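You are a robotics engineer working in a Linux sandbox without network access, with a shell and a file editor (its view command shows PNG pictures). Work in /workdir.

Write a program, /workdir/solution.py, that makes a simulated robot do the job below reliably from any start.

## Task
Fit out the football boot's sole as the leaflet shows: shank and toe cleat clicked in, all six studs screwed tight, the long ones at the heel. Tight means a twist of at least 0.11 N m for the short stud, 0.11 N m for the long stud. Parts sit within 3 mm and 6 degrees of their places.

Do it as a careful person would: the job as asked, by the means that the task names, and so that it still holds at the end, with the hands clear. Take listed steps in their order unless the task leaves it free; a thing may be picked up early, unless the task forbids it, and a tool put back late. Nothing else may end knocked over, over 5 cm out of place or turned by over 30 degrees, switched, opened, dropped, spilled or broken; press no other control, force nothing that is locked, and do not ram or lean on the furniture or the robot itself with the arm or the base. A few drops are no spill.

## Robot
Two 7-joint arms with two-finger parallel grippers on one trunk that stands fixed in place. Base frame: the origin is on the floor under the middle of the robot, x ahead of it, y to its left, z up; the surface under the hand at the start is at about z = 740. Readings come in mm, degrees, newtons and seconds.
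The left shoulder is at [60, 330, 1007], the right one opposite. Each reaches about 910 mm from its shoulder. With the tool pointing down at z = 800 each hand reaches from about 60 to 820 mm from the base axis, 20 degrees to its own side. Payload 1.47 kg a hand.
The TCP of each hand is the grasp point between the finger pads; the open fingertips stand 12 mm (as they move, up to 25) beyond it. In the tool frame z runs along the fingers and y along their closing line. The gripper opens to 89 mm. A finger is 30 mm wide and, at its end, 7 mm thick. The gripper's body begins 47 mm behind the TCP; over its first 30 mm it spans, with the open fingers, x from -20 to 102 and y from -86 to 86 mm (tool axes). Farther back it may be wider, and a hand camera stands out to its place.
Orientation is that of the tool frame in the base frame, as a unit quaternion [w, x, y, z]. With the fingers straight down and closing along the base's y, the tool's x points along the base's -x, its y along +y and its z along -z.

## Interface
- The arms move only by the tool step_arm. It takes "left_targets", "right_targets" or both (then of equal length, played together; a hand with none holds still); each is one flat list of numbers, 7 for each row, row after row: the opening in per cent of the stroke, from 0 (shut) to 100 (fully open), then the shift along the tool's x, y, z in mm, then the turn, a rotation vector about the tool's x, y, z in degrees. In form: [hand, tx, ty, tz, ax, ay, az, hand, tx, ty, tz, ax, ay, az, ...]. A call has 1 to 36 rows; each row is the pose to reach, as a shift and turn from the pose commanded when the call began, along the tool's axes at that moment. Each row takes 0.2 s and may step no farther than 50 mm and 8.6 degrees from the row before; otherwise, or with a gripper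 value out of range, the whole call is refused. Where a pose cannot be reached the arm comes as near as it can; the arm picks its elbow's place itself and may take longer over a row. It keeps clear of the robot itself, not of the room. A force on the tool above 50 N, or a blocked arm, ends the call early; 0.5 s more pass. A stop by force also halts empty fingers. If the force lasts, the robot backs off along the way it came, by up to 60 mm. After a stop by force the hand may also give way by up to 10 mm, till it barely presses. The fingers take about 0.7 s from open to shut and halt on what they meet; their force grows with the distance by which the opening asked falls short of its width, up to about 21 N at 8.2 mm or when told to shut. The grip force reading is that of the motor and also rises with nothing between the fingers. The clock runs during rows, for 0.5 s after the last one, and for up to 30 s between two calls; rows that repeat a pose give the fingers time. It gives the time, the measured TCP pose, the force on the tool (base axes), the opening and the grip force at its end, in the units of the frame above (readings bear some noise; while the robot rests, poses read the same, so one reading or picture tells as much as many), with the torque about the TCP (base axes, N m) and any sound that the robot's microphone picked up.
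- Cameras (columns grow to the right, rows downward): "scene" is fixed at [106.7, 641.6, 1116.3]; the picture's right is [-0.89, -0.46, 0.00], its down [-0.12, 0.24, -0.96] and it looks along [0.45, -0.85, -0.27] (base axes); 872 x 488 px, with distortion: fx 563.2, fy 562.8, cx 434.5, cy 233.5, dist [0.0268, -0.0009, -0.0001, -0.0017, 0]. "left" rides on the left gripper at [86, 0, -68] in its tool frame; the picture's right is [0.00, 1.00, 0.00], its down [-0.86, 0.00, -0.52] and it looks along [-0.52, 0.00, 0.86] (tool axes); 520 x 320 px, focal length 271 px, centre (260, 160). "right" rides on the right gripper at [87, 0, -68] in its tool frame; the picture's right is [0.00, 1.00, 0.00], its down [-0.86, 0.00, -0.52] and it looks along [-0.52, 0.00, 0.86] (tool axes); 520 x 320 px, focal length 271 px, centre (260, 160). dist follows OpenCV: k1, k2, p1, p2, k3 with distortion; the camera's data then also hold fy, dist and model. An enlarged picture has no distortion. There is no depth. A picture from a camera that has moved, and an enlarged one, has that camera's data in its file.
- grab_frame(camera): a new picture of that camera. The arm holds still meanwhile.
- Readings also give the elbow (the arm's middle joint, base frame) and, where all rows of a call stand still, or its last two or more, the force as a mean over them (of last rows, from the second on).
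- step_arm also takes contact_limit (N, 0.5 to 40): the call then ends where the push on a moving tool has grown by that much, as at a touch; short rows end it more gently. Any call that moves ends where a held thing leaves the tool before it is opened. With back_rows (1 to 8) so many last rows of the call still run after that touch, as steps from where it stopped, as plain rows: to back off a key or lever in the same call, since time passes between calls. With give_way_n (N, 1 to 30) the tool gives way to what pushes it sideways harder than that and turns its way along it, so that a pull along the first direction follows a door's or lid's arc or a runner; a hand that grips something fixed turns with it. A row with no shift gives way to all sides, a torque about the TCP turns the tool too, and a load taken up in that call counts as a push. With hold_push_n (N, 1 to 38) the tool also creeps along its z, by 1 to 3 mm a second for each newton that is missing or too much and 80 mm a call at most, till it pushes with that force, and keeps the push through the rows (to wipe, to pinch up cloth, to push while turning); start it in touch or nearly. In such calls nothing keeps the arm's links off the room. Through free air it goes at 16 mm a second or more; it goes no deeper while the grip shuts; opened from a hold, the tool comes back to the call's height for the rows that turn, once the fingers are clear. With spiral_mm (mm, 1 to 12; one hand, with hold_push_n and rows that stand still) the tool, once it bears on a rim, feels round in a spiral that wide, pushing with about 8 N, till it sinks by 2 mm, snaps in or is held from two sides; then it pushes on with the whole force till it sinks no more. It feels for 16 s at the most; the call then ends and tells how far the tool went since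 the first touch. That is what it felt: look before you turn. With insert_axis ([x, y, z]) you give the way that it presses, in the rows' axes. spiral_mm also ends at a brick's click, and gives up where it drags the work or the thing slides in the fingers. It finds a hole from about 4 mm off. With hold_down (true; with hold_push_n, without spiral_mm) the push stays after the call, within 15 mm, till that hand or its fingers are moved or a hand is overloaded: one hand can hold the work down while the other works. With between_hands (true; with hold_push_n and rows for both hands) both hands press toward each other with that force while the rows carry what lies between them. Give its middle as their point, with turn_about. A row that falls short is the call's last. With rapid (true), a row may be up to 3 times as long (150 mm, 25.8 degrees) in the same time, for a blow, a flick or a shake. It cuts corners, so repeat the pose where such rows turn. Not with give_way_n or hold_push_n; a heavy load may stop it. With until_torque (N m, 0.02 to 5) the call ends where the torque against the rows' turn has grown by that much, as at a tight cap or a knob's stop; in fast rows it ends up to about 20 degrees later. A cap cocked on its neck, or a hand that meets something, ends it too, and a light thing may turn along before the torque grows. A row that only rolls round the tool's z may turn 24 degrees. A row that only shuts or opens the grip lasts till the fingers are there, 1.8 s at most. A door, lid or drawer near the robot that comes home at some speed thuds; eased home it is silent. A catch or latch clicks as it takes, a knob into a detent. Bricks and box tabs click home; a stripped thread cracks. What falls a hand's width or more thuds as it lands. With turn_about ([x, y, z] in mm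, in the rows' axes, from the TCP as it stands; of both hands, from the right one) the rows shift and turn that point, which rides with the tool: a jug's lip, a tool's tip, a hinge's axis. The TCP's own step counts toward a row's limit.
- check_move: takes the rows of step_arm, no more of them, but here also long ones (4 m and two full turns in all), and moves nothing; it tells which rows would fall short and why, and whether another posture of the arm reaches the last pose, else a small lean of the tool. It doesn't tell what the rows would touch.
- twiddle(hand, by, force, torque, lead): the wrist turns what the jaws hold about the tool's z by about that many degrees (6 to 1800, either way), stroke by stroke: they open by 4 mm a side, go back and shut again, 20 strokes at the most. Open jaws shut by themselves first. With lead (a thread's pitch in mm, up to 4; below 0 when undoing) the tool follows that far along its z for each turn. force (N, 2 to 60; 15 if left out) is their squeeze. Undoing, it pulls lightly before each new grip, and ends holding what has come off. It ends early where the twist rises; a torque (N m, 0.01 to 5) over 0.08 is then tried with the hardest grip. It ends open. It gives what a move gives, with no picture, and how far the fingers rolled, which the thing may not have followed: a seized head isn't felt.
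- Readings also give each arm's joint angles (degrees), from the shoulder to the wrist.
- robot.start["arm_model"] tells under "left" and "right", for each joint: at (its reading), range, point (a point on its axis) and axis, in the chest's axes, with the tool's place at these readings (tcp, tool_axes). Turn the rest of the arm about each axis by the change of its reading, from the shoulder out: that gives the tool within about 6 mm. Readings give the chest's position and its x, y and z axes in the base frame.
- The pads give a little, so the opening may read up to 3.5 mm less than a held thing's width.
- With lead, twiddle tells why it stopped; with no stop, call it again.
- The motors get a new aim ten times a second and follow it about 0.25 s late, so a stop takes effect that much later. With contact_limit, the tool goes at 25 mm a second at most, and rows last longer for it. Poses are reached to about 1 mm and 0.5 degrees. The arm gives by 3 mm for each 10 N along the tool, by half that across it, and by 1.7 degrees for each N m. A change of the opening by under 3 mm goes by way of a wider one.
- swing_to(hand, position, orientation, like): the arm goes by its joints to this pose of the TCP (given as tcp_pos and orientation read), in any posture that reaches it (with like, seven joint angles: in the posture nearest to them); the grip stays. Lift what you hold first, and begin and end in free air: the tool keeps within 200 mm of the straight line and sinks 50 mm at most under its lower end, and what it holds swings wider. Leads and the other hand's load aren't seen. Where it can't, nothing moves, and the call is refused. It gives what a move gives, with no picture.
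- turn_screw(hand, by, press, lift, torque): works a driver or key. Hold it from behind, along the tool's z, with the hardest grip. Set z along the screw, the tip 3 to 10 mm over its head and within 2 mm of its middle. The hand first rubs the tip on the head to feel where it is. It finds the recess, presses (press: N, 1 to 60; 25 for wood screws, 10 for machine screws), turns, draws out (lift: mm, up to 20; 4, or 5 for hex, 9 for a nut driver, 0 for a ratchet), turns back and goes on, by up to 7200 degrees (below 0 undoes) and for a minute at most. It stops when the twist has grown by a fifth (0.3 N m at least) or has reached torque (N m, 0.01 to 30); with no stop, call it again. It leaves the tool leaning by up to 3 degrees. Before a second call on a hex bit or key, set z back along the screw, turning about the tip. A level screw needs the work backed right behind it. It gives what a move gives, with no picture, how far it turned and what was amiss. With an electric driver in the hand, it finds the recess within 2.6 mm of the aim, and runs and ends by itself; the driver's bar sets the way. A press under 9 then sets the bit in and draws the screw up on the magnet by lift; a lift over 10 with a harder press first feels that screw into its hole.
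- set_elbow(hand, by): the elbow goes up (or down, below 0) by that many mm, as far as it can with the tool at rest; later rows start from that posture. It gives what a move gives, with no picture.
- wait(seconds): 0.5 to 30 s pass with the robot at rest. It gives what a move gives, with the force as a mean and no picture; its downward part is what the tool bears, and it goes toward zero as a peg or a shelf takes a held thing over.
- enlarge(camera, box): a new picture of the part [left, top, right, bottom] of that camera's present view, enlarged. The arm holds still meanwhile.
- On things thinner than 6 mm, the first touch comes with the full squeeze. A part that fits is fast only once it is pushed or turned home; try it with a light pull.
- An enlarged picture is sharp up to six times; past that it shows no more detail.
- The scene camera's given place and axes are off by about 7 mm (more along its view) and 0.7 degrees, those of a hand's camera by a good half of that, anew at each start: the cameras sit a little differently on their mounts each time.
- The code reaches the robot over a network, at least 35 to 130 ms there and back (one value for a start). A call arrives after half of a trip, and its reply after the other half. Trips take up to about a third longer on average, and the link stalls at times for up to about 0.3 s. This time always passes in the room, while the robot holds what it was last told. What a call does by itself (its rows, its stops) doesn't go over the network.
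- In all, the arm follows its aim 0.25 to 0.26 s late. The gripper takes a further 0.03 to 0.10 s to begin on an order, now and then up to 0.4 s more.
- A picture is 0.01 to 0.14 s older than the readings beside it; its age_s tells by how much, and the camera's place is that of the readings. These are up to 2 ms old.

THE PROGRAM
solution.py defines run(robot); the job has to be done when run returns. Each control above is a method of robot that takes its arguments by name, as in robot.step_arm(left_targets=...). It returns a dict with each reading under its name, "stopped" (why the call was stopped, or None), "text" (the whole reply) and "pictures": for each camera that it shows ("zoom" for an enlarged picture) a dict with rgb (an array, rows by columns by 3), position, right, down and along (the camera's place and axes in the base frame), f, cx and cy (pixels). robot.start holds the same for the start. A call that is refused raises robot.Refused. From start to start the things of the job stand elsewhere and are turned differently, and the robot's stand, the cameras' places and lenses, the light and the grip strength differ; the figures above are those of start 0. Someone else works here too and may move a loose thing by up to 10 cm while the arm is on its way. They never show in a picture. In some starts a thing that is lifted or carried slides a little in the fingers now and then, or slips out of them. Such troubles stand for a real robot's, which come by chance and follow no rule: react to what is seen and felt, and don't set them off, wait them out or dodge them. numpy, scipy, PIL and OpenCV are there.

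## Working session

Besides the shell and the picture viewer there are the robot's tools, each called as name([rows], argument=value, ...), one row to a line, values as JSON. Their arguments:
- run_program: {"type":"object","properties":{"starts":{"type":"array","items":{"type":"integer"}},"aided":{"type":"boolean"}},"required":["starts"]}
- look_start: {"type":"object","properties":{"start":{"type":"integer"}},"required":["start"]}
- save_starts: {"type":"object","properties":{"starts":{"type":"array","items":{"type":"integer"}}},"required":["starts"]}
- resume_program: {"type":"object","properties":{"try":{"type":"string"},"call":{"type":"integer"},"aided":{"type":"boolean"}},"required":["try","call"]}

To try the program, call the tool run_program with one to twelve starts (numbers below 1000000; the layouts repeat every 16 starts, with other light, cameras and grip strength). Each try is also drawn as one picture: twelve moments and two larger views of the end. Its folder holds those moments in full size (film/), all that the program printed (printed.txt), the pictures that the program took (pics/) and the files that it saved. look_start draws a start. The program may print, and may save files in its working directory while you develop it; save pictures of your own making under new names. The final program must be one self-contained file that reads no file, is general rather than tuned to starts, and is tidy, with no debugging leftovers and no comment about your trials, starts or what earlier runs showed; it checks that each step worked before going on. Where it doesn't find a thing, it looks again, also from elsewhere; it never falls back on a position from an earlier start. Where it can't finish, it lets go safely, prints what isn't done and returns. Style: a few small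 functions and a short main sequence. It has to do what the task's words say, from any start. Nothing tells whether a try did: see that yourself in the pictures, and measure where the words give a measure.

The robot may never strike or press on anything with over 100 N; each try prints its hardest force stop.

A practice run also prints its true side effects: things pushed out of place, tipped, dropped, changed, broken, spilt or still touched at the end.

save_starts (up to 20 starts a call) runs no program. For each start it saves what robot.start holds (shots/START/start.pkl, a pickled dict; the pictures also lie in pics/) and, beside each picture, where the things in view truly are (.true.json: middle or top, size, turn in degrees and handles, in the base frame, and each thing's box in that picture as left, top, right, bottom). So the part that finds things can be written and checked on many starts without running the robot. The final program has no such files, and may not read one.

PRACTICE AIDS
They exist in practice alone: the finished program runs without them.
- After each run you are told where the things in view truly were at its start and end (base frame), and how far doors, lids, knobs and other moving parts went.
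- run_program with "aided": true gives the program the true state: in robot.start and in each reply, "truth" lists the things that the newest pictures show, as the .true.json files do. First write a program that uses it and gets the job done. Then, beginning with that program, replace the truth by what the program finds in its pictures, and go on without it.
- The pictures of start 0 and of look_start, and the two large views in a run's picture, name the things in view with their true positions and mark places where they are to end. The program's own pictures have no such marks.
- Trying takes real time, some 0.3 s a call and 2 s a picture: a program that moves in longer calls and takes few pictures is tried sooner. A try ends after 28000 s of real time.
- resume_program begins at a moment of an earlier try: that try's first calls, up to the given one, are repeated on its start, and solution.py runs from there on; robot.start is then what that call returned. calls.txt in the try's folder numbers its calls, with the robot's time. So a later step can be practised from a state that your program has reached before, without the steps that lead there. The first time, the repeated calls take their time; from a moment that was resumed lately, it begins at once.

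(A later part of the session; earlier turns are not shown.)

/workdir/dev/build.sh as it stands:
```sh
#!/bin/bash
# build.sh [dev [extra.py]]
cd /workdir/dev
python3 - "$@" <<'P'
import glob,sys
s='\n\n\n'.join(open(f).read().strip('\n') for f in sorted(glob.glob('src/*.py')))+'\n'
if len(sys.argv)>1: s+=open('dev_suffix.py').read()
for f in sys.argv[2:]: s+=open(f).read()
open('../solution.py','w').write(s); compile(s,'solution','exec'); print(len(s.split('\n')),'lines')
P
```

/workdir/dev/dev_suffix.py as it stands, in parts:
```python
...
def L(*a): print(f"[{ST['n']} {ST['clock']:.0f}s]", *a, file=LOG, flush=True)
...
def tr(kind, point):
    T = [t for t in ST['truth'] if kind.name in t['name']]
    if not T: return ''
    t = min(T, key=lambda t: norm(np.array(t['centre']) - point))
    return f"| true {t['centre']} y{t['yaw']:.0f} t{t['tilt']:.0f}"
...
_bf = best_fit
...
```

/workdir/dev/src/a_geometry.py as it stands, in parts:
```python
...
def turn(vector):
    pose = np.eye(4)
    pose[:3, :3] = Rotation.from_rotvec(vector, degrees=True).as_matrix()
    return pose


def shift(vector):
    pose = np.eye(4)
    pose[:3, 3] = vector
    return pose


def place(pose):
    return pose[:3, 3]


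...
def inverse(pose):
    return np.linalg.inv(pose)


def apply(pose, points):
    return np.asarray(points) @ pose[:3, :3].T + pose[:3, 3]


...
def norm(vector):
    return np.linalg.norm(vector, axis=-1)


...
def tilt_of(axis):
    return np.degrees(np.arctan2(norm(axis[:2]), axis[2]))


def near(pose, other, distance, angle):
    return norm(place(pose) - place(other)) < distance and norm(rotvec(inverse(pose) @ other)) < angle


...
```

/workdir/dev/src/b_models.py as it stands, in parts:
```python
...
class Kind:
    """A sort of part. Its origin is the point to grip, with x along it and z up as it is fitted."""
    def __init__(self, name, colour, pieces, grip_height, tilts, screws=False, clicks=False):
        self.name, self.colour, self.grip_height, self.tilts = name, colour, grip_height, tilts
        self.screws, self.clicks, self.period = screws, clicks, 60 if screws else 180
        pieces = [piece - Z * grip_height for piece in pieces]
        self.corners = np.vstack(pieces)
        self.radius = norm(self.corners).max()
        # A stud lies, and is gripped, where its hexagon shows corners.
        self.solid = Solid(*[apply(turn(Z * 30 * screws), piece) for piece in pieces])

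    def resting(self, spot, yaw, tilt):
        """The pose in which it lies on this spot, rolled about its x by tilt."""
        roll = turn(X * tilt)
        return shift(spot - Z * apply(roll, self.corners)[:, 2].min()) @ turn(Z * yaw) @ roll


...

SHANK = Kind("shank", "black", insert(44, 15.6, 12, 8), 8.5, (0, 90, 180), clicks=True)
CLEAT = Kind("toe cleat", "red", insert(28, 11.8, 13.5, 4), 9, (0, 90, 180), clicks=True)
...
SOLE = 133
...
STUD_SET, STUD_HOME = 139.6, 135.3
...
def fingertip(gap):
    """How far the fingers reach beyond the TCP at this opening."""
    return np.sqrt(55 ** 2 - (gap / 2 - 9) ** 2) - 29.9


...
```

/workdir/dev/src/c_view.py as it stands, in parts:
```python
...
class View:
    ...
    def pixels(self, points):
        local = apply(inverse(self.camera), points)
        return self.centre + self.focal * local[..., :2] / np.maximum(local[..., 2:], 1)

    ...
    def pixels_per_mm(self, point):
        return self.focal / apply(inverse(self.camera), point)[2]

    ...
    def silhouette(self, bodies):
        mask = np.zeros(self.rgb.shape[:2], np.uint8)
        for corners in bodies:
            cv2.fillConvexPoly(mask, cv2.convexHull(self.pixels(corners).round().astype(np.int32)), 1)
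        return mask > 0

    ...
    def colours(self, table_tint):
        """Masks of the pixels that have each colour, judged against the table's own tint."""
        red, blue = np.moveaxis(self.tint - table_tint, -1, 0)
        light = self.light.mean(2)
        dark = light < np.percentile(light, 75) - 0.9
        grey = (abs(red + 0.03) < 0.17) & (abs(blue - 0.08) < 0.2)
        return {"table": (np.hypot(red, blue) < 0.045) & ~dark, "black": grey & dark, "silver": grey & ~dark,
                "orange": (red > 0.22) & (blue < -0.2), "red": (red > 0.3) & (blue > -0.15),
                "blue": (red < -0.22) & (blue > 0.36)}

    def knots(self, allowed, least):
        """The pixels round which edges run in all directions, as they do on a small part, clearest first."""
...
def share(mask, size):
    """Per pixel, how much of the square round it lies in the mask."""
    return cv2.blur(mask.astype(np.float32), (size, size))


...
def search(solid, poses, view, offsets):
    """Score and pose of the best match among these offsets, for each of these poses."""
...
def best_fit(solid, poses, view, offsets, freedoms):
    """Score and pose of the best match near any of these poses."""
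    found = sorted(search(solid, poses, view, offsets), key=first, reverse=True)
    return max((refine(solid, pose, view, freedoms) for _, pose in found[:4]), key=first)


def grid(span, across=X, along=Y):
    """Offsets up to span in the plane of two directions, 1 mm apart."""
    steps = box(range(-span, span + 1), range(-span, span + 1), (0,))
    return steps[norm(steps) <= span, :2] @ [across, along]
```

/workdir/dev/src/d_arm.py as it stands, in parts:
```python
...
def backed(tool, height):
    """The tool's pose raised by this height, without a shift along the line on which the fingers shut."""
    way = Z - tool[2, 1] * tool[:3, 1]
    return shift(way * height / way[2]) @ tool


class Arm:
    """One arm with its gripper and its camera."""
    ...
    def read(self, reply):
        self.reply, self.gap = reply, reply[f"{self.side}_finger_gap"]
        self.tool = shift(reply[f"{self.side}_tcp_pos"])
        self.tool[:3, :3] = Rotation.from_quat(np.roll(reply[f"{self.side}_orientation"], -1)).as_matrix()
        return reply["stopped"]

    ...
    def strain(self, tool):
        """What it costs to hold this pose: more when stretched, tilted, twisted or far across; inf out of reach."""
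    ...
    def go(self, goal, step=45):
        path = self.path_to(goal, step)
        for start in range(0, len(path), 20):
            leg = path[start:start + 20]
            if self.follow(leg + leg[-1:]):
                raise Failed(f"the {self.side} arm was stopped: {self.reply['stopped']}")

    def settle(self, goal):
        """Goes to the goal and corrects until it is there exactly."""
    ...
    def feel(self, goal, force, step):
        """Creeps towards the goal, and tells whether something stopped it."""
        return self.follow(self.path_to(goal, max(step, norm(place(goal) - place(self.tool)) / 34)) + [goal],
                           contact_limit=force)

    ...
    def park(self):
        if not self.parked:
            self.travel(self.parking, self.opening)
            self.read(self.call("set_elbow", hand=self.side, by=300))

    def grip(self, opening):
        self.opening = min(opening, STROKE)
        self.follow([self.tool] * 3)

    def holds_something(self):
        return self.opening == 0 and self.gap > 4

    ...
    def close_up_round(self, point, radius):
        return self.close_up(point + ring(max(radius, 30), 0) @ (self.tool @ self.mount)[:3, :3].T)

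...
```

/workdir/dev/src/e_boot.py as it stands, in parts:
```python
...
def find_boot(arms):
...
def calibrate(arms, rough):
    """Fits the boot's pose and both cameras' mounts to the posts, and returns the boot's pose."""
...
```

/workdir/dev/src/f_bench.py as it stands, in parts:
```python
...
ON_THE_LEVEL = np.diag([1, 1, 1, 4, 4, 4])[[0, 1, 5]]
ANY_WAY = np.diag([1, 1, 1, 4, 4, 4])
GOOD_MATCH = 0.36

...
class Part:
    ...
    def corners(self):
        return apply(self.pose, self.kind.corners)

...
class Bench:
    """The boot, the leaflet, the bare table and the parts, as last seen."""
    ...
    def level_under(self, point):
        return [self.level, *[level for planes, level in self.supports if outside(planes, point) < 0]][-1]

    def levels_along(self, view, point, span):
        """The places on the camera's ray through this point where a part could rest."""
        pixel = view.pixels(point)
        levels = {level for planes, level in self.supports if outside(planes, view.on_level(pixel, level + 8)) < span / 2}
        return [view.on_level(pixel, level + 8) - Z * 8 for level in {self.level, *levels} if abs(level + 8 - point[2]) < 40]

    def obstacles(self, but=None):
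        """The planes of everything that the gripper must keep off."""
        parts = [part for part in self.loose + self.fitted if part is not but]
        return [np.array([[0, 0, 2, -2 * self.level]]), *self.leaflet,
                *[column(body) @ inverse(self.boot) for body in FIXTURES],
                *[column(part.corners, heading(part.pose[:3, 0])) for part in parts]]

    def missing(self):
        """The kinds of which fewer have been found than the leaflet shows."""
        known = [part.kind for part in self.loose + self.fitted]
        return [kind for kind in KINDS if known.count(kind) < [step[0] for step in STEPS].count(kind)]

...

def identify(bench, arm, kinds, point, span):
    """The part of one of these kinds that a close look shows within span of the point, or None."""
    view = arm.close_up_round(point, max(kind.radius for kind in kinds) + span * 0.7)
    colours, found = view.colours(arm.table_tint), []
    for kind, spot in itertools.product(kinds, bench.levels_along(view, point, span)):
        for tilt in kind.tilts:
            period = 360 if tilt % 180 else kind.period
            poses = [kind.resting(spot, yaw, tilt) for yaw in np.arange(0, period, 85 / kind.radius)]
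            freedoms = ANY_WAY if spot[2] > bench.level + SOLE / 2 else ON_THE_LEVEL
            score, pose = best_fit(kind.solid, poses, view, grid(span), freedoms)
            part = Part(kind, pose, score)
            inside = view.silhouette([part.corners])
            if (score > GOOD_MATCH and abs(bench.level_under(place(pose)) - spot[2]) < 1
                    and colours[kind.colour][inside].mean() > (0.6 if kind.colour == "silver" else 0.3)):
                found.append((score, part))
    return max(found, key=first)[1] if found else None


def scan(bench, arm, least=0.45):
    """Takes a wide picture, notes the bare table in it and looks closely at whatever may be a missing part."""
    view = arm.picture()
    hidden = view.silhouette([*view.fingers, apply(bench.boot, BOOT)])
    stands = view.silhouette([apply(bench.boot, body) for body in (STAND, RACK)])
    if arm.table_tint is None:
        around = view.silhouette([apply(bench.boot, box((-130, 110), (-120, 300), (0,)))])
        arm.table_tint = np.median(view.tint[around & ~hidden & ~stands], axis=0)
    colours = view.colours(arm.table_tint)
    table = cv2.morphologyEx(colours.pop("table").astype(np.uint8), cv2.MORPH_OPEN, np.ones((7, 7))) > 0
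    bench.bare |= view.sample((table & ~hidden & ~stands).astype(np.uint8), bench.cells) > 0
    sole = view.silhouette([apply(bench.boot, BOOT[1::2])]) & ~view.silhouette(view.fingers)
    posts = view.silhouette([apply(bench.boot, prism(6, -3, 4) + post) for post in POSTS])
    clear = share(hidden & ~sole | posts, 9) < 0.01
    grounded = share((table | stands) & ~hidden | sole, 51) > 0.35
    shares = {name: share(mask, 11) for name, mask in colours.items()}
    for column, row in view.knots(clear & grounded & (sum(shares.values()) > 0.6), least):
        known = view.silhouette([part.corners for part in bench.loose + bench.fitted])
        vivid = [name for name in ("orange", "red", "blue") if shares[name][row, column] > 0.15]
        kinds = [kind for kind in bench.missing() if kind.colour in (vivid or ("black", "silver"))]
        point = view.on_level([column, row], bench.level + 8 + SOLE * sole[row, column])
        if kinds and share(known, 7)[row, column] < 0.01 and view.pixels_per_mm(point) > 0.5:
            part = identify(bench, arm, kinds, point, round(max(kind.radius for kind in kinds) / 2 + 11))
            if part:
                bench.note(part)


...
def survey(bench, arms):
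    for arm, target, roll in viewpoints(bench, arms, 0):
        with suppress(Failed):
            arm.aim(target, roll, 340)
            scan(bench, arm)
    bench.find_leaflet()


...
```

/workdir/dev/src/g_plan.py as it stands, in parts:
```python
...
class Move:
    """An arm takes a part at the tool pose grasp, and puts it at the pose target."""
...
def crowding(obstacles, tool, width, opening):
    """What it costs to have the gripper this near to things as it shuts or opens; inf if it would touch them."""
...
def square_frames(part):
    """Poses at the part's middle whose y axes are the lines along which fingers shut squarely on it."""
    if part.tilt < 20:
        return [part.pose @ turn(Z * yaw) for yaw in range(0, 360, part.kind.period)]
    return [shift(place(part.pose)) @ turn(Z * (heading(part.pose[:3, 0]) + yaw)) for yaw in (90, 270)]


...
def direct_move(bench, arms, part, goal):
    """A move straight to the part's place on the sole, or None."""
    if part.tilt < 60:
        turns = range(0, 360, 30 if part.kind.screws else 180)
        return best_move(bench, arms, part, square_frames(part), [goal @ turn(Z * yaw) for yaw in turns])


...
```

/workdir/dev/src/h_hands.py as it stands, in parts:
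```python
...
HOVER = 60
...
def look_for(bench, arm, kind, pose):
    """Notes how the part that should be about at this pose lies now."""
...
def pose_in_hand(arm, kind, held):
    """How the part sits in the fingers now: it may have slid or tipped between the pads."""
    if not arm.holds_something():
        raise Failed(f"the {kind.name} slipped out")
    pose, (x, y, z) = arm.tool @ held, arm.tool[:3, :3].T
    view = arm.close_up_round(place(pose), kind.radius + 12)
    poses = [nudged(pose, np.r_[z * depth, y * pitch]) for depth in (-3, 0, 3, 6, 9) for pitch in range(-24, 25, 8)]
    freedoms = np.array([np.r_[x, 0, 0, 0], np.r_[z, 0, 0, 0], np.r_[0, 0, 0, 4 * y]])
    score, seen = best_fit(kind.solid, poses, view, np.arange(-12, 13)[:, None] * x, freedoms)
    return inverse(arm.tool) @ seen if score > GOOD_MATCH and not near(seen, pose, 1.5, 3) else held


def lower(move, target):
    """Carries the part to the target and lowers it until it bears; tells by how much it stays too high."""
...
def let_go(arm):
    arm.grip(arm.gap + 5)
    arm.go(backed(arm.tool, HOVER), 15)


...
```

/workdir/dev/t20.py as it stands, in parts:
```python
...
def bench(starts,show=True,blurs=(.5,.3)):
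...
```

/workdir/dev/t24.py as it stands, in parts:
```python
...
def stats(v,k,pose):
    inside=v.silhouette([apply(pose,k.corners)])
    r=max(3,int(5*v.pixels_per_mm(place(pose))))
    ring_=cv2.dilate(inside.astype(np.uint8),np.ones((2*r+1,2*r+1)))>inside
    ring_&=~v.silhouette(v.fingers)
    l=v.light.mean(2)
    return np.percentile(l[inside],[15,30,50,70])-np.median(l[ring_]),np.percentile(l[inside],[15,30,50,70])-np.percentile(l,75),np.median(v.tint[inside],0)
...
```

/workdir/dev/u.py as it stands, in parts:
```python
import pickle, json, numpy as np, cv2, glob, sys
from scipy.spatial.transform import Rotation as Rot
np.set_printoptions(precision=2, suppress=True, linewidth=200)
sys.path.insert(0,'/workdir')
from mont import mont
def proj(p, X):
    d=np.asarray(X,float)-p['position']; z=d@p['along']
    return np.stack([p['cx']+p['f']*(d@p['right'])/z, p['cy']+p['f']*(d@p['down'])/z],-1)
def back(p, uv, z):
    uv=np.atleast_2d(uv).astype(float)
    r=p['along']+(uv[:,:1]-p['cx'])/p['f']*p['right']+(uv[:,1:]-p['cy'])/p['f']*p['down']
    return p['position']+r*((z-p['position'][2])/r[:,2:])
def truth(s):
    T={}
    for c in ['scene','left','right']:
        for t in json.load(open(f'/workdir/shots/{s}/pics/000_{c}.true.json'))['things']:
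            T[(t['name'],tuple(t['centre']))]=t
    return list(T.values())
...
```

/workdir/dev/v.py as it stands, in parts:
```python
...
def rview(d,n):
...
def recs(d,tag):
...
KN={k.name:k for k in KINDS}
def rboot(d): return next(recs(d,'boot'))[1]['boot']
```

```bash
cd /workdir/dev; python3 - <<'E'
p='src/b_models.py'; s=open(p).read()
s=s.replace('''        self.radius = norm(self.corners).max()
''','''        self.radius = norm(self.corners).max()
        self.marks = [piece for piece in pieces if np.ptp(piece[:, 2]) < 0.1]
''')
s=s.replace('Kind("shank", "black"','Kind("shank", "charcoal"')
open(p,'w').write(s)

p='src/c_view.py'; s=open(p).read()
a=s.index('        light = self.light.mean(2)\n        dark'); b=s.index('                "orange"')
s=s[:a]+'''        shade = np.percentile(self.light.mean(2), 75) - self.light.mean(2)
        grey = (abs(red + 0.03) < 0.17) & (abs(blue - 0.08) < 0.2)
        return {"table": (np.hypot(red, blue) < 0.045) & (shade < 0.9), "silver": grey & (shade < 0.85),
                "charcoal": grey & (shade > 0.4), "black": grey & (shade > 0.85),
'''+s[b:]
open(p,'w').write(s)

p='src/f_bench.py'; s=open(p).read()
a=s.index('def identify('); b=s.index('def scan(')
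s=s[:a]+'''def colour_match(view, colours, part):
    """The share of the part's outline that has its colour, or lacks it where a stripe or a hole should show."""
    facing = apply(inverse(part.pose), place(view.camera))[2] > 10
    marks = view.silhouette([apply(part.pose, mark) for mark in part.kind.marks if facing])
    inside = view.silhouette([part.corners]) & ~view.silhouette(view.fingers)
    return (colours[part.kind.colour] != marks)[inside].sum() / (inside.sum() + 1)


def identify(bench, arm, kinds, point, span):
    """The part of one of these kinds that a close look shows within span of the point, or None."""
    view = arm.close_up_round(point, max(kind.radius for kind in kinds) + span * 0.7)
    colours, found = view.colours(arm.table_tint), []
    for kind, spot in itertools.product(kinds, bench.levels_along(view, point, span)):
        height = spot[2] - bench.level
        for tilt in kind.tilts:
            period = 360 if tilt % 180 else kind.period
            poses = [kind.resting(spot, yaw, tilt) for yaw in np.arange(0, period, 85 / kind.radius)]
            score, pose = best_fit(kind.solid, poses, view, grid(span), ANY_WAY if height > SOLE / 2 else ON_THE_LEVEL)
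            part = Part(kind, pose, score)
            colour = colour_match(view, colours, part)
            if score > GOOD_MATCH and colour > 0.55 and abs(bench.level_under(place(pose)) - spot[2]) < 1:
                found.append((score + 0.25 * colour - 0.015 * height - 0.04 * (tilt > 0), part))
    return max(found, key=first)[1] if found else None


'''+s[b:]
s=s.replace('''    for column, row in view.knots(clear & grounded & (sum(shares.values()) > 0.6), least):
''','''    for column, row in view.knots(clear & grounded & (share(sum(colours.values()) > 0, 11) > 0.6), least):
''')
s=s.replace('''        vivid = [name for name in ("orange", "red", "blue") if shares[name][row, column] > 0.15]
        kinds = [kind for kind in bench.missing() if kind.colour in (vivid or ("black", "silver"))]
''','''        hues = [name for name, shares in vivid.items() if shares[row, column] > 0.15]
        kinds = [kind for kind in bench.missing() if (kind.colour in hues if hues else kind.colour not in vivid)]
''')
s=s.replace('''    shares = {name: share(mask, 11) for name, mask in colours.items()}
''','''    vivid = {name: share(colours[name], 11) for name in ("orange", "red", "blue")}
''')
open(p,'w').write(s)
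E
cat > t25.py <<'E'
from v import *
# replay identify on recorded views; print only disagreements with truth / summary
class A: pass
_cm=colour_match; _bf=best_fit; log=[]
def best_fit2(*a):
    r=_bf(*a); log.append([r[0]]); return r
def cm2(v,c,p):
    r=_cm(v,c,p); log[-1]+=[r,p.kind.name,round(p.tilt),place(p.pose)]; return r
import v as V
V.best_fit=best_fit2; V.colour_match=cm2
seen=set(); stats={}
for d in sys.argv[1:]:
    b=Bench(rboot(d))
    for n,r in recs(d,'id'):
        v=rview(d,n); key=(d,*(r['point']/10).round(),*(place(v.tool)/30).round())
        if key in seen: continue
        seen.add(key)
        a=A(); a.close_up_round=lambda *x:v; a.table_tint=v.meta['tint']; log.clear()
        p=identify(b,a,[KN[k] for k in r['kinds']],r['point'],r['span'])
        T=[t for t in v.meta['truth'] if any(k in t['name'] for k in r['kinds']) and norm(v.pixels(np.array(t['centre']))-v.pixels(r['point']))/v.pixels_per_mm(r['point'])<r['span']+2]
        ok=(not p and not T) or (p and any(p.kind.name in t['name'] and abs(p.tilt-t['tilt'])<15 and norm((place(p.pose)-t['centre'])[:2])<5.5 and abs(p.corners[:,2].min()-t['foot_top_z'][0])<3 for t in T))
        top=sorted(log,key=lambda l:-l[0]-.25*l[1])[:3]
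        if not ok or (p and p.corners[:,2].min()>745): print('ok ' if ok else 'BAD',d[-6:],n,p and (p.kind.name,round(p.tilt),place(p.pose)),[(t['name'],t['centre'],t['tilt']) for t in T],'\n     ',[(round(l[0],2),round(float(l[1]),2),*l[2:4],round(l[4][2])) for l in top])
        if ok and p: stats.setdefault(p.kind.name,[]).append((p.score,_cm(v,v.colours(a.table_tint),p)))
for k,s in stats.items(): print(k,len(s),np.min(s,0),np.median(s,0))
E
export OMP_NUM_THREADS=1 OPENBLAS_NUM_THREADS=1; (python3 t25.py ../runs/010_start0 ../runs/010_start1 > /tmp/a.txt 2>&1 &); python3 t25.py ../runs/010_start2 ../runs/010_start8 > /tmp/b.txt 2>&1; sleep 20; cat /tmp/a.txt /tmp/b.txt | sed 's/np.float64//g' | cut -c1-220
```

```text
BAD start2 34 ('heel bridge', 0, array([525.63, 145.81, 744.56])) [] 
      [((0.71), 0.83, 'heel bridge', 0, 745), ((0.24), 0.7, 'heel bridge', 90, 750)]
ok  start2 48 ('short stud', 0, array([ 541.98, -229.09,  759.56])) [('short stud', [541.0, -229.0, 760.0], 0)] 
      [((0.65), 1.0, 'short stud', 0, 766), ((0.64), 1.0, 'short stud', 0, 760), ((0.54), 1.0, 'short stud', 0, 750)]
ok  start2 51 ('short stud', 0, array([ 590.16, -275.05,  759.56])) [('short stud', [589.0, -275.0, 760.0], 0)] 
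      [((0.65), 1.0, 'short stud', 0, 766), ((0.64), 1.0, 'short stud', 0, 760), ((0.55), 1.0, 'short stud', 0, 750)]
BAD start8 34 ('heel bridge', 0, array([431.52, 301.29, 744.36])) [] 
      [((0.78), 0.76, 'heel bridge', 0, 744), ((0.31), 0.83, 'heel bridge', 90, 750)]
BAD start8 38 ('short stud', 0, array([ 248.26, -190.76,  749.36])) [('short stud', [253.0, -187.0, 750.0], 0)] 
      [((0.55), 0.97, 'short stud', 0, 749), ((0.39), 0.89, 'short stud', 180, 749), ((0.25), 0.99, 'short stud', 39, 749)]
BAD start8 39 None [('short stud', [253.0, -187.0, 750.0], 0), ('long stud', [255.0, -118.0, 752.0], 0)] 
      [((0.31), 0.98, 'short stud', 48, 881), ((0.2), 0.99, 'short stud', 97, 883), ((0.2), 0.98, 'short stud', 6, 882)]
BAD start8 356 ('short stud', 90, array([572.46, 116.14, 748.26])) [('short stud', [574.0, 116.0, 748.0], 90)] 
      [((0.57), 0.99, 'short stud', 90, 748), ((0.24), 0.83, 'short stud', 39, 749), ((0.23), 0.85, 'short stud', 0, 749)]
BAD start8 448 ('short stud', 90, array([573.75, 116.54, 748.26])) [('short stud', [574.0, 116.0, 748.0], 90)] 
      [((0.6), 0.99, 'short stud', 90, 748), ((0.4), 0.87, 'short stud', 39, 749), ((0.38), 0.88, 'short stud', 0, 749)]
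BAD start8 495 ('short stud', 39, array([ 682.46, -141.66,  748.64])) [] 
      [((0.41), 0.69, 'short stud', 39, 749), ((0.35), 0.6, 'short stud', 90, 748), ((0.27), 0.57, 'short stud', 0, 749)]
BAD start8 519 ('short stud', 90, array([572.95, 116.82, 748.26])) [('short stud', [574.0, 118.0, 748.0], 90)] 
      [((0.52), 0.98, 'short stud', 90, 748), ((0.27), 0.91, 'short stud', 39, 749), ((0.26), 0.91, 'short stud', 0, 749)]
BAD start8 522 ('short stud', 90, array([573.75, 117.67, 748.26])) [('short stud', [574.0, 118.0, 748.0], 90)] 
      [((0.6), 1.0, 'short stud', 90, 748), ((0.38), 0.89, 'short stud', 39, 749), ((0.36), 0.91, 'short stud', 0, 749)]
BAD start8 549 ('short stud', 39, array([263.55,  29.55, 748.64])) [('short stud', [264.0, 29.0, 749.0], 38)] 
      [((0.59), 1.0, 'short stud', 39, 749), ((0.38), 1.0, 'short stud', 0, 749), ((0.36), 1.0, 'short stud', 180, 749)]
BAD start8 553 ('short stud', 39, array([262.88,  29.96, 748.64])) [('short stud', [264.0, 29.0, 749.0], 38)] 
      [((0.58), 0.98, 'short stud', 39, 749), ((0.46), 0.94, 'short stud', 0, 749), ((0.36), 0.94, 'short stud', 180, 749)]
toe cleat 4 [0.56 0.9 ] [0.59 0.92]
shank 7 [0.63 0.94] [0.68 0.96]
long stud 4 [0.64 0.84] [0.71 0.85]
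short stud 14 [0.58 0.97] [0.63 0.99]
forefoot rail 6 [0.77 0.85] [0.81 0.9 ]
heel bridge 1 [0.83 0.89] [0.83 0.89]
```

```bash
cd /workdir/dev; python3 - <<'E'
p='src/f_bench.py'; s=open(p).read()
s=s.replace("GOOD_MATCH = 0.36","GOOD_MATCH, FAIR_MATCH = 0.42, 0.36").replace("colour > 0.55","colour > 0.7")
open(p,'w').write(s)
p='src/h_hands.py'; s=open(p).read()
s=s.replace("score > GOOD_MATCH and not near(seen","score > FAIR_MATCH and not near(seen")
open(p,'w').write(s)
p='dev_suffix.py'; s=open(p).read()
s+='''
_travel = Arm.travel
def travel(self, goal, opening):
    try: _travel(self, goal, opening)
    finally: print(ST['n'], self.side, place(self.tool), 'tilt %.0f' % tilt_of(-self.tool[:3, 2]), np.round(self.reply[self.side + '_joint angles']), np.round(self.reply[self.side + '_elbow']), file=JL, flush=True)
JL = open('joints.txt', 'w'); Arm.travel = travel
'''
open(p,'w').write(s)
E
cat > x1.py <<'E'

def run(robot):
    arms = left, right = Arm(robot, "left"), Arm(robot, "right")
    left.other, right.other = right, left
    bench = Bench(calibrate(arms, find_boot(arms))); survey(bench, arms)
    rng = np.random.default_rng(int(bench.boot[0, 3] + 3 * bench.boot[1, 3] + 1000))
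    special = [p for p in bench.loose if norm(place(p.pose)[:2] - [536, 42]) < 6]
    n = 0
    while ST['clock'] < 800:
        studs = [p for p in bench.loose if p.kind.screws and p.tilt < 20 and p.pose[2, 3] < 752]
        if not studs: break
        part = min(studs, key=lambda p: norm(place(p.pose)[:2] - [400, -200]))
        pitch = rng.choice([-39, -30, -20, 20, 30, 39]); aside = rng.choice([0, 4, 8, 11]) * rng.choice([-1, 1]); depth = rng.choice([2, 3, 3, 4.5])
        def make(part):
            opts = []
            for frame in square_frames(part):
                for arm in arms:
                    g = frame @ turn(Y * (180 + pitch)) @ shift([aside, 0, depth - fingertip(16.8)])
                    c = arm.strain(g) + 2 * arm.parked + .5 * (not near(arm.tool, g, 120, 15))
                    if norm((place(g) - 247 * g[:3, 2] - arm.shoulder)[:2]) < 260: continue
                    if c < 50 and crowding(bench.obstacles(but=part), g, 16.8, 31) < 9: opts.append((c, Move(arm, part, g, 16.8, 31, part.pose, 0)))
            return min(opts, key=first)[1] if opts else None
        if special:
            part = special.pop(); goal = bench.boot @ shift([-24.5, 24, STUD_SET + 9.5])
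            def make(part):
                m = direct_move(bench, arms, part, goal); m.target = part.pose; return m
        m = make(part)
        if not m:
            n += 1
            if n > 300: break
            continue
        try:
            a = m.arm; a.travel(backed(m.grasp, HOVER), 31); bench.loose.remove(part)
            part = look_for(bench, a, part.kind, part.pose); m = make(part)
            if not m or m.arm is not a: continue
            a.travel(backed(m.grasp, HOVER), 31); a.settle(backed(m.grasp, 24)); bench.loose.remove(part)
            st = a.feel(m.grasp, 4, 3); a.settle(m.grasp); a.close_up_round(place(part.pose), 30); t0 = tr(part.kind, place(part.pose))
            a.grip(0); a.close_up_round(place(part.pose), 30); h = place(m.held)
            L('TRIAL', part.kind.name, f'pitch {np.degrees(np.arcsin(m.grasp[2, 0])):.0f} side {-h[0]:.0f} depth {fingertip(16.8) - h[2]:.1f} stop {bool(st)} gap {a.gap}', t0, tr(part.kind, place(part.pose)))
            if a.gap > 5:
                a.go(backed(a.tool, HOVER), 15); lower(m, part.pose); let_go(a); look_for(bench, a, part.kind, part.pose)
            else: a.grip(31)
        except Failed as e:
            L('trouble', e)
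            if a.holds_something(): let_go(a)
    for a in arms: a.park()
E
./build.sh dev x1.py
```

```text
1234 lines
```

run_program(starts=[8,1,2,6,9,10], aided=true)

```text
start 8: the program ran to its end; ended at 186 s after 98 calls; force stops 0; side effects: none; picture: runs/011_start8/film.png
truly, at the start (base frame, mm): forefoot rail middle [557.0, 97.0, 744.0], turned 155.0 degrees; forefoot rail middle [343.0, 40.0, 744.0], turned -129.0 degrees; heel bridge middle [431.0, 303.0, 744.0], turned -70.0 degrees; arch shank middle [552.0, 396.0, 746.0], turned 6.0 degrees; toe cleat middle [536.0, 308.0, 747.0], turned 7.0 degrees; short stud middle [361.0, -115.0, 750.0], turned -141.0 degrees; short stud middle [253.0, -187.0, 750.0], turned 50.0 degrees; short stud middle [537.0, 43.0, 750.0], turned -12.0 degrees; short stud middle [582.0, -111.0, 750.0], turned -74.0 degrees; long stud middle [255.0, -118.0, 752.0], turned -48.0 degrees; long stud middle [597.0, -221.0, 752.0], turned -162.0 degrees; leaflet middle [730.0, 21.0, 873.0], turned -90.0 degrees
truly, at the end (base frame, mm): forefoot rail middle [557.0, 97.0, 744.0], turned 155.0 degrees; forefoot rail middle [343.0, 40.0, 744.0], turned -129.0 degrees; heel bridge middle [431.0, 303.0, 744.0], turned -70.0 degrees; short stud middle [361.0, -115.0, 750.0], turned -141.0 degrees; short stud middle [253.0, -187.0, 750.0], turned 50.0 degrees; short stud middle [537.0, 43.0, 750.0], turned -11.0 degrees; short stud middle [582.0, -111.0, 750.0], turned -74.0 degrees; long stud middle [255.0, -118.0, 752.0], turned -48.0 degrees; long stud middle [597.0, -221.0, 752.0], turned -162.0 degrees

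start 1: the program ran to its end; ended at 823 s after 606 calls; force stops 0; side effects: none; picture: runs/011_start1/film.png
truly, at the start (base frame, mm): forefoot rail middle [326.0, 132.0, 744.0], turned -169.0 degrees; forefoot rail middle [290.0, 255.0, 744.0], turned -179.0 degrees; heel bridge middle [396.0, 296.0, 744.0], turned -124.0 degrees; arch shank middle [587.0, 207.0, 746.0], turned -2.0 degrees; toe cleat middle [566.0, 137.0, 747.0], turned -133.0 degrees; short stud middle [287.0, -102.0, 750.0], turned 133.0 degrees; short stud middle [323.0, -242.0, 750.0], turned -142.0 degrees; short stud middle [538.0, -112.0, 750.0], turned -160.0 degrees; short stud middle [439.0, -175.0, 760.0], turned -39.0 degrees; long stud middle [242.0, -116.0, 752.0], turned 154.0 degrees; long stud middle [565.0, -201.0, 752.0], turned 112.0 degrees
truly, at the end (base frame, mm): forefoot rail middle [326.0, 132.0, 744.0], turned -169.0 degrees; forefoot rail middle [290.0, 255.0, 744.0], turned -179.0 degrees; heel bridge middle [396.0, 296.0, 744.0], turned -124.0 degrees; arch shank middle [587.0, 207.0, 746.0], turned -2.0 degrees; toe cleat middle [566.0, 137.0, 747.0], turned -133.0 degrees; short stud middle [288.0, -107.0, 749.0], turned 145.0 degrees; short stud middle [315.0, -170.0, 749.0], turned 78.0 degrees; short stud middle [540.0, -112.0, 750.0], turned -160.0 degrees; short stud middle [439.0, -175.0, 760.0], turned -39.0 degrees; long stud middle [242.0, -116.0, 752.0], turned 154.0 degrees; long stud middle [561.0, -202.0, 752.0], turned 112.0 degrees

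start 2: the program ran to its end; ended at 835 s after 650 calls; force stops 0; side effects: none; picture: runs/011_start2/film.png
truly, at the start (base frame, mm): forefoot rail middle [430.0, 65.0, 744.0], turned -1.0 degrees; forefoot rail middle [462.0, 142.0, 744.0], turned -176.0 degrees; heel bridge middle [527.0, 146.0, 744.0], turned -83.0 degrees; arch shank middle [661.0, 163.0, 746.0], turned 90.0 degrees; toe cleat middle [622.0, 196.0, 747.0], turned 88.0 degrees; short stud middle [541.0, -229.0, 760.0], turned -90.0 degrees; short stud middle [398.0, -298.0, 750.0], turned -163.0 degrees; short stud middle [654.0, -200.0, 750.0], turned 116.0 degrees; short stud middle [589.0, -275.0, 760.0], turned -39.0 degrees; long stud middle [466.0, -255.0, 752.0], turned -87.0 degrees; long stud middle [743.0, -218.0, 752.0], turned 142.0 degrees
truly, at the end (base frame, mm): forefoot rail middle [430.0, 65.0, 744.0], turned -1.0 degrees; forefoot rail middle [462.0, 142.0, 744.0], turned -176.0 degrees; heel bridge middle [527.0, 146.0, 744.0], turned -83.0 degrees; arch shank middle [661.0, 163.0, 746.0], turned 90.0 degrees; toe cleat middle [622.0, 196.0, 747.0], turned 88.0 degrees; short stud middle [541.0, -229.0, 760.0], turned -90.0 degrees; short stud middle [396.0, -292.0, 749.0], turned -168.0 degrees; short stud middle [659.0, -202.0, 750.0], turned 117.0 degrees; short stud middle [589.0, -275.0, 760.0], turned -39.0 degrees; long stud middle [502.0, -224.0, 748.0], turned -20.0 degrees; long stud middle [743.0, -218.0, 752.0], turned 142.0 degrees; new roughing drum middle [465.0, 680.0, 758.0], turned -90.0 degrees

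start 6: the program ran to its end; ended at 815 s after 616 calls; force stops 0; side effects: none; picture: runs/011_start6/film.png
truly, at the start (base frame, mm): forefoot rail middle [553.0, 146.0, 744.0], turned 153.0 degrees; forefoot rail middle [348.0, 275.0, 744.0], turned 49.0 degrees; heel bridge middle [417.0, 247.0, 744.0], turned -73.0 degrees; arch shank middle [601.0, 418.0, 746.0], turned -59.0 degrees; toe cleat middle [572.0, 326.0, 747.0], turned 154.0 degrees; short stud middle [291.0, 29.0, 750.0], turned -3.0 degrees; short stud middle [391.0, -221.0, 760.0], turned -73.0 degrees; short stud middle [353.0, 13.0, 750.0], turned 127.0 degrees; short stud middle [439.0, -175.0, 760.0], turned -39.0 degrees; long stud middle [281.0, -34.0, 752.0], turned -66.0 degrees; long stud middle [527.0, -227.0, 752.0], turned 62.0 degrees
truly, at the end (base frame, mm): forefoot rail middle [553.0, 146.0, 744.0], turned 153.0 degrees; forefoot rail middle [348.0, 275.0, 744.0], turned 49.0 degrees; heel bridge middle [417.0, 247.0, 744.0], turned -73.0 degrees; arch shank middle [601.0, 418.0, 746.0], turned -59.0 degrees; toe cleat middle [572.0, 326.0, 747.0], turned 154.0 degrees; short stud middle [291.0, 29.0, 750.0], turned -3.0 degrees; short stud middle [391.0, -221.0, 760.0], turned -73.0 degrees; short stud middle [358.0, 14.0, 750.0], turned 127.0 degrees; short stud middle [439.0, -175.0, 760.0], turned -39.0 degrees; long stud middle [281.0, -37.0, 752.0], turned -67.0 degrees; long stud middle [533.0, -229.0, 750.0], turned 63.0 degrees

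start 9: the program ran to its end; ended at 604 s after 450 calls; force stops 0; side effects: none; picture: runs/011_start9/film.png
truly, at the start (base frame, mm): forefoot rail middle [626.0, 258.0, 744.0], turned 81.0 degrees; forefoot rail middle [468.0, 304.0, 744.0], turned -137.0 degrees; heel bridge middle [542.0, 155.0, 744.0], turned -87.0 degrees; arch shank middle [448.0, 214.0, 746.0], turned -109.0 degrees; toe cleat middle [706.0, 10.0, 747.0], turned 166.0 degrees; short stud middle [422.0, -163.0, 750.0], turned 45.0 degrees; short stud middle [410.0, -351.0, 750.0], turned 136.0 degrees; short stud middle [526.0, -177.0, 750.0], turned 32.0 degrees; short stud middle [539.0, -275.0, 760.0], turned -39.0 degrees; long stud middle [358.0, -281.0, 752.0], turned -81.0 degrees; long stud middle [539.0, -321.0, 762.0], turned -5.0 degrees
truly, at the end (base frame, mm): forefoot rail middle [626.0, 258.0, 744.0], turned 81.0 degrees; forefoot rail middle [468.0, 304.0, 744.0], turned -137.0 degrees; heel bridge middle [542.0, 155.0, 744.0], turned -87.0 degrees; arch shank middle [448.0, 214.0, 746.0], turned -109.0 degrees; toe cleat middle [706.0, 10.0, 747.0], turned 166.0 degrees; short stud middle [464.0, -101.0, 749.0], turned 117.0 degrees; short stud middle [412.0, -352.0, 750.0], turned 135.0 degrees; short stud middle [527.0, -178.0, 750.0], turned 32.0 degrees; short stud middle [539.0, -275.0, 760.0], turned -39.0 degrees; long stud middle [352.0, -284.0, 750.0], turned -75.0 degrees; long stud middle [539.0, -321.0, 762.0], turned -5.0 degrees

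start 10: the program ran to its end; ended at 172 s after 86 calls; force stops 0; side effects: none; picture: runs/011_start10/film.png
truly, at the start (base frame, mm): forefoot rail middle [562.0, 124.0, 744.0], turned 9.0 degrees; forefoot rail middle [367.0, 381.0, 744.0], turned -150.0 degrees; heel bridge middle [340.0, 221.0, 744.0], turned -90.0 degrees; arch shank middle [683.0, 339.0, 746.0], turned 171.0 degrees; toe cleat middle [551.0, 307.0, 747.0], turned -103.0 degrees; short stud middle [292.0, 32.0, 750.0], turned -95.0 degrees; short stud middle [418.0, -266.0, 750.0], turned 109.0 degrees; short stud middle [557.0, -110.0, 750.0], turned 140.0 degrees; short stud middle [554.0, -44.0, 750.0], turned 96.0 degrees; long stud middle [256.0, -154.0, 752.0], turned 99.0 degrees; long stud middle [628.0, -108.0, 752.0], turned 9.0 degrees
truly, at the end (base frame, mm): forefoot rail middle [562.0, 124.0, 744.0], turned 9.0 degrees; forefoot rail middle [367.0, 381.0, 744.0], turned -150.0 degrees; heel bridge middle [340.0, 221.0, 744.0], turned -90.0 degrees; arch shank middle [683.0, 339.0, 746.0], turned 171.0 degrees; toe cleat middle [551.0, 307.0, 747.0], turned -103.0 degrees; short stud middle [292.0, 32.0, 750.0], turned -95.0 degrees; short stud middle [418.0, -266.0, 750.0], turned 109.0 degrees; short stud middle [557.0, -110.0, 750.0], turned 140.0 degrees; short stud middle [554.0, -44.0, 750.0], turned 96.0 degrees; long stud middle [256.0, -154.0, 752.0], turned 99.0 degrees; long stud middle [628.0, -108.0, 752.0], turned 9.0 degrees
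```

```bash
cd /workdir; for s in 8 1 2 6 9 10; do echo == $s; python3 - $s <<'E'
import sys,re
out=''
for l in open(f'runs/011_start{sys.argv[1]}/log.txt'):
    if 'TRIAL' in l:
        print(out); m=re.match(r'\[(\d+).*TRIAL (\w+) stud (pitch.*) stop (\w+) gap (\S+) \| true (.*) \| true (.*)',l.replace('.0,',',').replace('.0]',']'))
        out=f'{m[1]} {m[2][0]} {m[3]} {m[4][0]} {m[5]} t{m[6].split("t")[-1]}>{m[7].split("t")[-1]}' if m else l.strip()
    elif 'in hand' in l: 
        m=re.search(r'score (\S+) slide (\[.*?\]) pitch (\S+).*expected (\[.*?\]) .*?(true .*)?$',l); out+=f' | {m[1]} {m[2]} {m[3]}'
        if m[5]:
            import numpy as np
            e=np.array(m[4][1:-1].split(),float); t=np.array(eval(re.search(r'\[.*\]',m[5])[0])); out+=f' true{(t-e).round().astype(int)} t{m[5].split("t")[-1]}'
    elif 'identify' in l and out and 'END' not in out: out+=' END t'+l.split('t')[-1].split()[0]
    elif 'trouble' in l or 'reach' in l or 'left the' in l: out+=' !'+l[:110].strip()
print(out)
E
done
```

```text
== 8

81 s pitch -30 side -8 depth 3.0 F 16.9 t0>0 | 0.44 [ 0.3 -0.  -0.2] -1.2 true[ 0 -1  0] t0 END t0
== 1

88 s pitch 20 side 0 depth 3.0 F 17.3 t0>2 | 0.59 [ 0.3  0.  -0.4] 0.3 true[0 0 0] t2 END t0
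121 s pitch -30 side -4 depth 3.0 F 17.2 t0>0 | 0.45 [0.2 0.  0.8] -2.2 true[-1  0 -2] t1 END t0
154 s pitch 39 side 8 depth 3.0 F 17.4 t0>1 | 0.67 [-1.5  0.   2.4] -0.9 true[ 0  1 -1] t1 END t0
187 s pitch -30 side -11 depth 3.0 F 0.1 t38>38 END t0
204 s pitch -30 side -4 depth 3.0 F 17.2 t0>0 | 0.47 [ 0.2 -0.  -0.5] -1.9 true[ 0 -1  0] t0 END t0
235 s pitch -30 side -4 depth 2.0 F 17.0 t0>1 | 0.48 [ 0.1 -0.   0.1] -2.4 true[ 0 -1 -1] t1 END t0
268 s pitch 20 side 11 depth 3.0 F 17.2 t0>1 | 0.53 [ 2.1  0.  -2.4] 0.2 true[0 0 1] t1 END t0
299 s pitch 30 side 11 depth 4.5 F 17.3 t0>2 | 0.57 [-5.2  0.   3.4] -14.1 true[0 0 1] t2 END t38
332 s pitch -20 side -4 depth 4.5 F 16.8 t0>0 | 0.44 [ 1.5 -0.  -0.2] -2.2 true[ 0 -1 -2] t0 END t0
365 l pitch 30 side 8 depth 3.0 F 17.5 t0>1 | 0.53 [ 2.2  0.  -2.3] 0.1 true[0 0 3] t1 END t0
395 l pitch -39 side -11 depth 4.5 F 16.8 t0>0 | 0.49 [ 1.2  0.  -0.2] -1.6 true[-1  0  0] t0 END t0
426 l pitch -30 side -4 depth 3.0 F 17.2 t0>3 | 0.44 [-0.1 -0.   0. ] -3.6 true[-1 -1  1] t2 END t0
457 l pitch -30 side -11 depth 3.0 F 17.3 t0>2 | 0.50 [ 1.5  0.  -1.3] -2.6 true[-1  0  2] t2 END t0
490 l pitch 20 side 4 depth 4.5 F 17.0 t0>2 | 0.53 [ 3.7 -0.  -2.4] -1.2 true[ 1 -1  1] t2 END t0
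523 l pitch -20 side -8 depth 4.5 F 17.3 t0>1 | 0.56 [ 1.3  0.  -1.9] -3.3 true[-1  0  2] t0 END t0
556 l pitch 20 side 0 depth 3.0 F 16.8 t0>0 | 0.51 [ 1.8 -0.  -2. ] 0.9 true[0 0 2] t0 END t0
589 l pitch -30 side -11 depth 2.0 F 16.5 t0>0 | 0.50 [ 0.   0.  -1.2] -3.7 true[0 0 2] t0 END t0
== 2

80 l pitch -30 side -11 depth 3.0 F 17.1 t0>1 | 0.47 [ 1.8  0.  -0.5] -2.6 true[1 0 1] t2 END t0 ![98 150s] trouble the long stud is not where it was expected
117 s pitch -20 side -4 depth 4.5 F 16.9 t0>1 | 0.44 [ 0.8 -0.  -0.9] -2.8 true[0 0 1] t1 END t0
150 s pitch 20 side -0 depth 3.0 F 16.7 t0>1 | 0.51 [ 1.9 -0.  -1. ] 0.8 true[0 0 0] t1 ![160 225s] trouble the right arm fell short END t0
181 s pitch -39 side -11 depth 3.0 F 17.3 t0>2 | 0.50 [ 0.1  0.  -0.6] -3.5 true[0 0 0] t2 END t0
214 s pitch 20 side 4 depth 4.5 F 17.4 t0>2 | 0.56 [ 2.1  0.  -0.2] 1.6 true[1 1 0] t2 END t0
245 s pitch 30 side 8 depth 4.5 F 17.5 t0>2 | 0.57 [-1.2  0.   1.1] 0.5 true[0 0 0] t2 END t0
277 s pitch -30 side -11 depth 4.5 F 16.9 t0>1 | 0.48 [-0.2 -0.  -0.1] -4.8 true[0 0 0] t1 END t0
308 s pitch -20 side 0 depth 2.0 F 17.5 t0>3 | 0.52 [ 0.4  0.  -1.2] -1.4 true[0 1 1] t3 END t0
337 s pitch -20 side -11 depth 3.0 F 17.3 t0>2 | 0.52 [ 0.8  0.  -0. ] -2.9 true[0 0 0] t1 END t0 ![361 472s] trouble the right arm fell short
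380 s pitch -20 side -11 depth 3.0 F 17.2 t0>2 | 0.49 [ 0.2  0.  -0.9] -3.3 true[0 1 0] t2 END t0
411 s pitch -20 side -8 depth 2.0 F 17.3 t0>2 | 0.43 [-0.1 -0.  -0.8] -3.6 true[0 0 1] t1 END t0
444 s pitch 20 side 0 depth 3.0 F 16.6 t0>0 | 0.57 [0.6 0.  0. ] 0.7 true[0 0 0] t1 END t0
473 s pitch 30 side 4 depth 3.0 F 16.7 t0>0 | 0.59 [-4.4  0.   4.1] -5.0 true[0 0 1] t1 END t0
504 s pitch 39 side 8 depth 2.0 F 17.1 t0>1 | 0.57 [-4.1  0.   3.7] -1.9 true[ 0 -1  0] t1 END t0
537 s pitch -20 side -8 depth 3.0 F 17.4 t0>1 | 0.47 [-0.4  0.  -0.2] -3.4 true[0 1 0] t1 END t0
567 s pitch 20 side 11 depth 2.0 F 16.8 t0>0 | 0.57 [ 1.1  0.  -0.7] 0.7 true[0 1 1] t0 END t0
600 s pitch -20 side -0 depth 3.0 F 16.9 t0>1 | 0.45 [-0.6 -0.  -0.6] -4.0 true[0 0 1] t1 END t0
633 s pitch 20 side 8 depth 3.0 F 16.7 t0>1 | 0.55 [-0.2  0.  -0.2] 1.0 true[0 0 0] t1 END t0
== 6

80 l pitch -39 side -11 depth 3.0 F 17.1 t0>2 | 0.48 [ 0.7  0.  -1.6] -0.6 true[1 0 3] t2 END t0
111 l pitch -30 side -11 depth 2.0 F 16.9 t0>0 | 0.50 [0.7 0.  0.4] -3.9 true[ 0 -1  1] t0 END t0
142 l pitch -30 side -4 depth 3.0 F 16.6 t0>1 | 0.48 [ 0.3  0.  -0.6] -3.9 true[0 0 2] t1 END t0
175 l pitch 20 side 4 depth 3.0 F 16.8 t0>0 | 0.53 [ 2.8  0.  -2. ] -1.1 true[0 0 2] t0 END t0
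206 l pitch 20 side -0 depth 2.0 F 17.2 t0>2 | 0.54 [ 2.9  0.  -3. ] -1.6 true[0 0 3] t2 END t0
239 l pitch -20 side 4 depth 2.0 F 17.0 t0>2 | 0.48 [-0.2 -0.  -0.3] -2.6 true[-1  1  2] t2 ![249 337s] trouble the right arm fell short END t0
270 l pitch 20 side -0 depth 2.0 F 17.3 t0>0 | 0.60 [ 1.4 -0.  -1.1] -0.6 true[0 0 1] t0 END t0
303 l pitch -30 side -11 depth 3.0 F 17.1 t0>1 | 0.46 [-0.8 -0.   0.2] -0.2 true[0 0 3] t2 END t0
336 l pitch 20 side 11 depth 4.5 F 16.9 t0>1 | 0.61 [ 2.8  0.  -2.6] -1.0 true[0 0 3] t1 END t0
369 l pitch -39 side -11 depth 3.0 F 16.7 t0>0 | 0.51 [0.9 0.  0.2] -0.6 true[ 0 -1  1] t1 ![379 498s] trouble the right arm fell short END t0
404 s pitch -30 side -11 depth 4.5 F 17.2 t0>1 | 0.45 [ 1.3 -0.  -0.3] 2.7 true[ 0  1 -1] t2 END t0
435 s pitch -20 side -4 depth 2.0 F 16.9 t0>1 | 0.45 [ 0.7  0.  -1.5] -0.3 true[1 0 1] t1 END t0
466 s pitch -39 side -11 depth 3.0 F 17.2 t0>1 | 0.49 [-0.2  0.  -0. ] -1.3 true[ 1 -1  0] t1 END t0
499 s pitch -20 side -0 depth 3.0 F 17.3 t0>3 | 0.41 [ 1.2  0.  -1.8] 0.2 true[0 0 0] t2 END t0
532 s pitch -39 side -11 depth 2.0 F 16.8 t0>0 | 0.49 [0.6 0.  0.4] -0.8 true[ 1 -1 -1] t0 END t0
565 s pitch 39 side 11 depth 3.0 F 16.8 t0>1 | 0.62 [-1.6  0.   1.5] -2.3 true[0 0 0] t0 END t0
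599 s pitch -39 side -11 depth 2.0 F 16.9 t0>1 | 0.53 [ 0.1  0.  -1.3] -1.2 true[0 0 1] t1 END t0
== 9

86 s pitch -39 side -8 depth 3.0 F 0.1 t38>38 END t0
106 l pitch -39 side -11 depth 3.0 F 16.8 t0>0 | 0.50 [ 1.8 -0.   0.4] 0.0 true[0 0 1] t0 END t0
137 l pitch -30 side -8 depth 4.5 F 17.0 t0>0 | 0.48 [ 0.6  0.  -1.3] -3.0 true[ 0 -1  2] t1 END t0
165 l pitch -30 side -4 depth 2.0 F 16.6 t0>0 | 0.47 [ 0.6  0.  -0.4] -3.8 true[0 0 2] t1 ![175 254s] trouble the right arm fell short END t0
197 s pitch -30 side -8 depth 3.0 F 17.4 t0>1 | 0.50 [ 0.1 -0.  -0.7] -4.3 true[0 0 1] t1 END t0
224 s pitch -30 side -11 depth 2.0 F 16.9 t0>1 | 0.47 [ 1.2  0.  -1. ] -0.2 true[0 0 0] t1 END t0 ![252 353s] trouble the right arm fell short
272 s pitch 39 side 8 depth 4.5 F 16.7 t0>0 | 0.66 [-0.7  0.   3. ] -0.9 true[0 2 0] t0 END t0
303 s pitch 39 side 8 depth 3.0 F 17.2 t0>1 | 0.65 [-2.8 -0.   5. ] -1.2 true[ 0  1 -2] t2 END t0
336 s pitch -20 side -0 depth 3.0 F 16.7 t0>0 | 0.44 [-0.1  0.   0.3] -2.3 true[-1  0 -1] t1 END t0
369 s pitch 39 side 8 depth 4.5 F 17.5 t0>2 | 0.67 [-3.2  0.   3.7] -1.5 true[ 0  0 -2] t1 END t0
402 s pitch -30 side -8 depth 3.0 F 17.3 t0>2 | 0.49 [ 0.8 -0.   2.3] -3.5 true[ 0  0 -2] t1 END t0
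435 s pitch 20 side -4 depth 2.0 F 16.9 t0>0 | 0.53 [ 0.9  0.  -0.8] 1.9 true[0 0 0] t0 ![445 595s] trouble the right arm fell short
== 10
```

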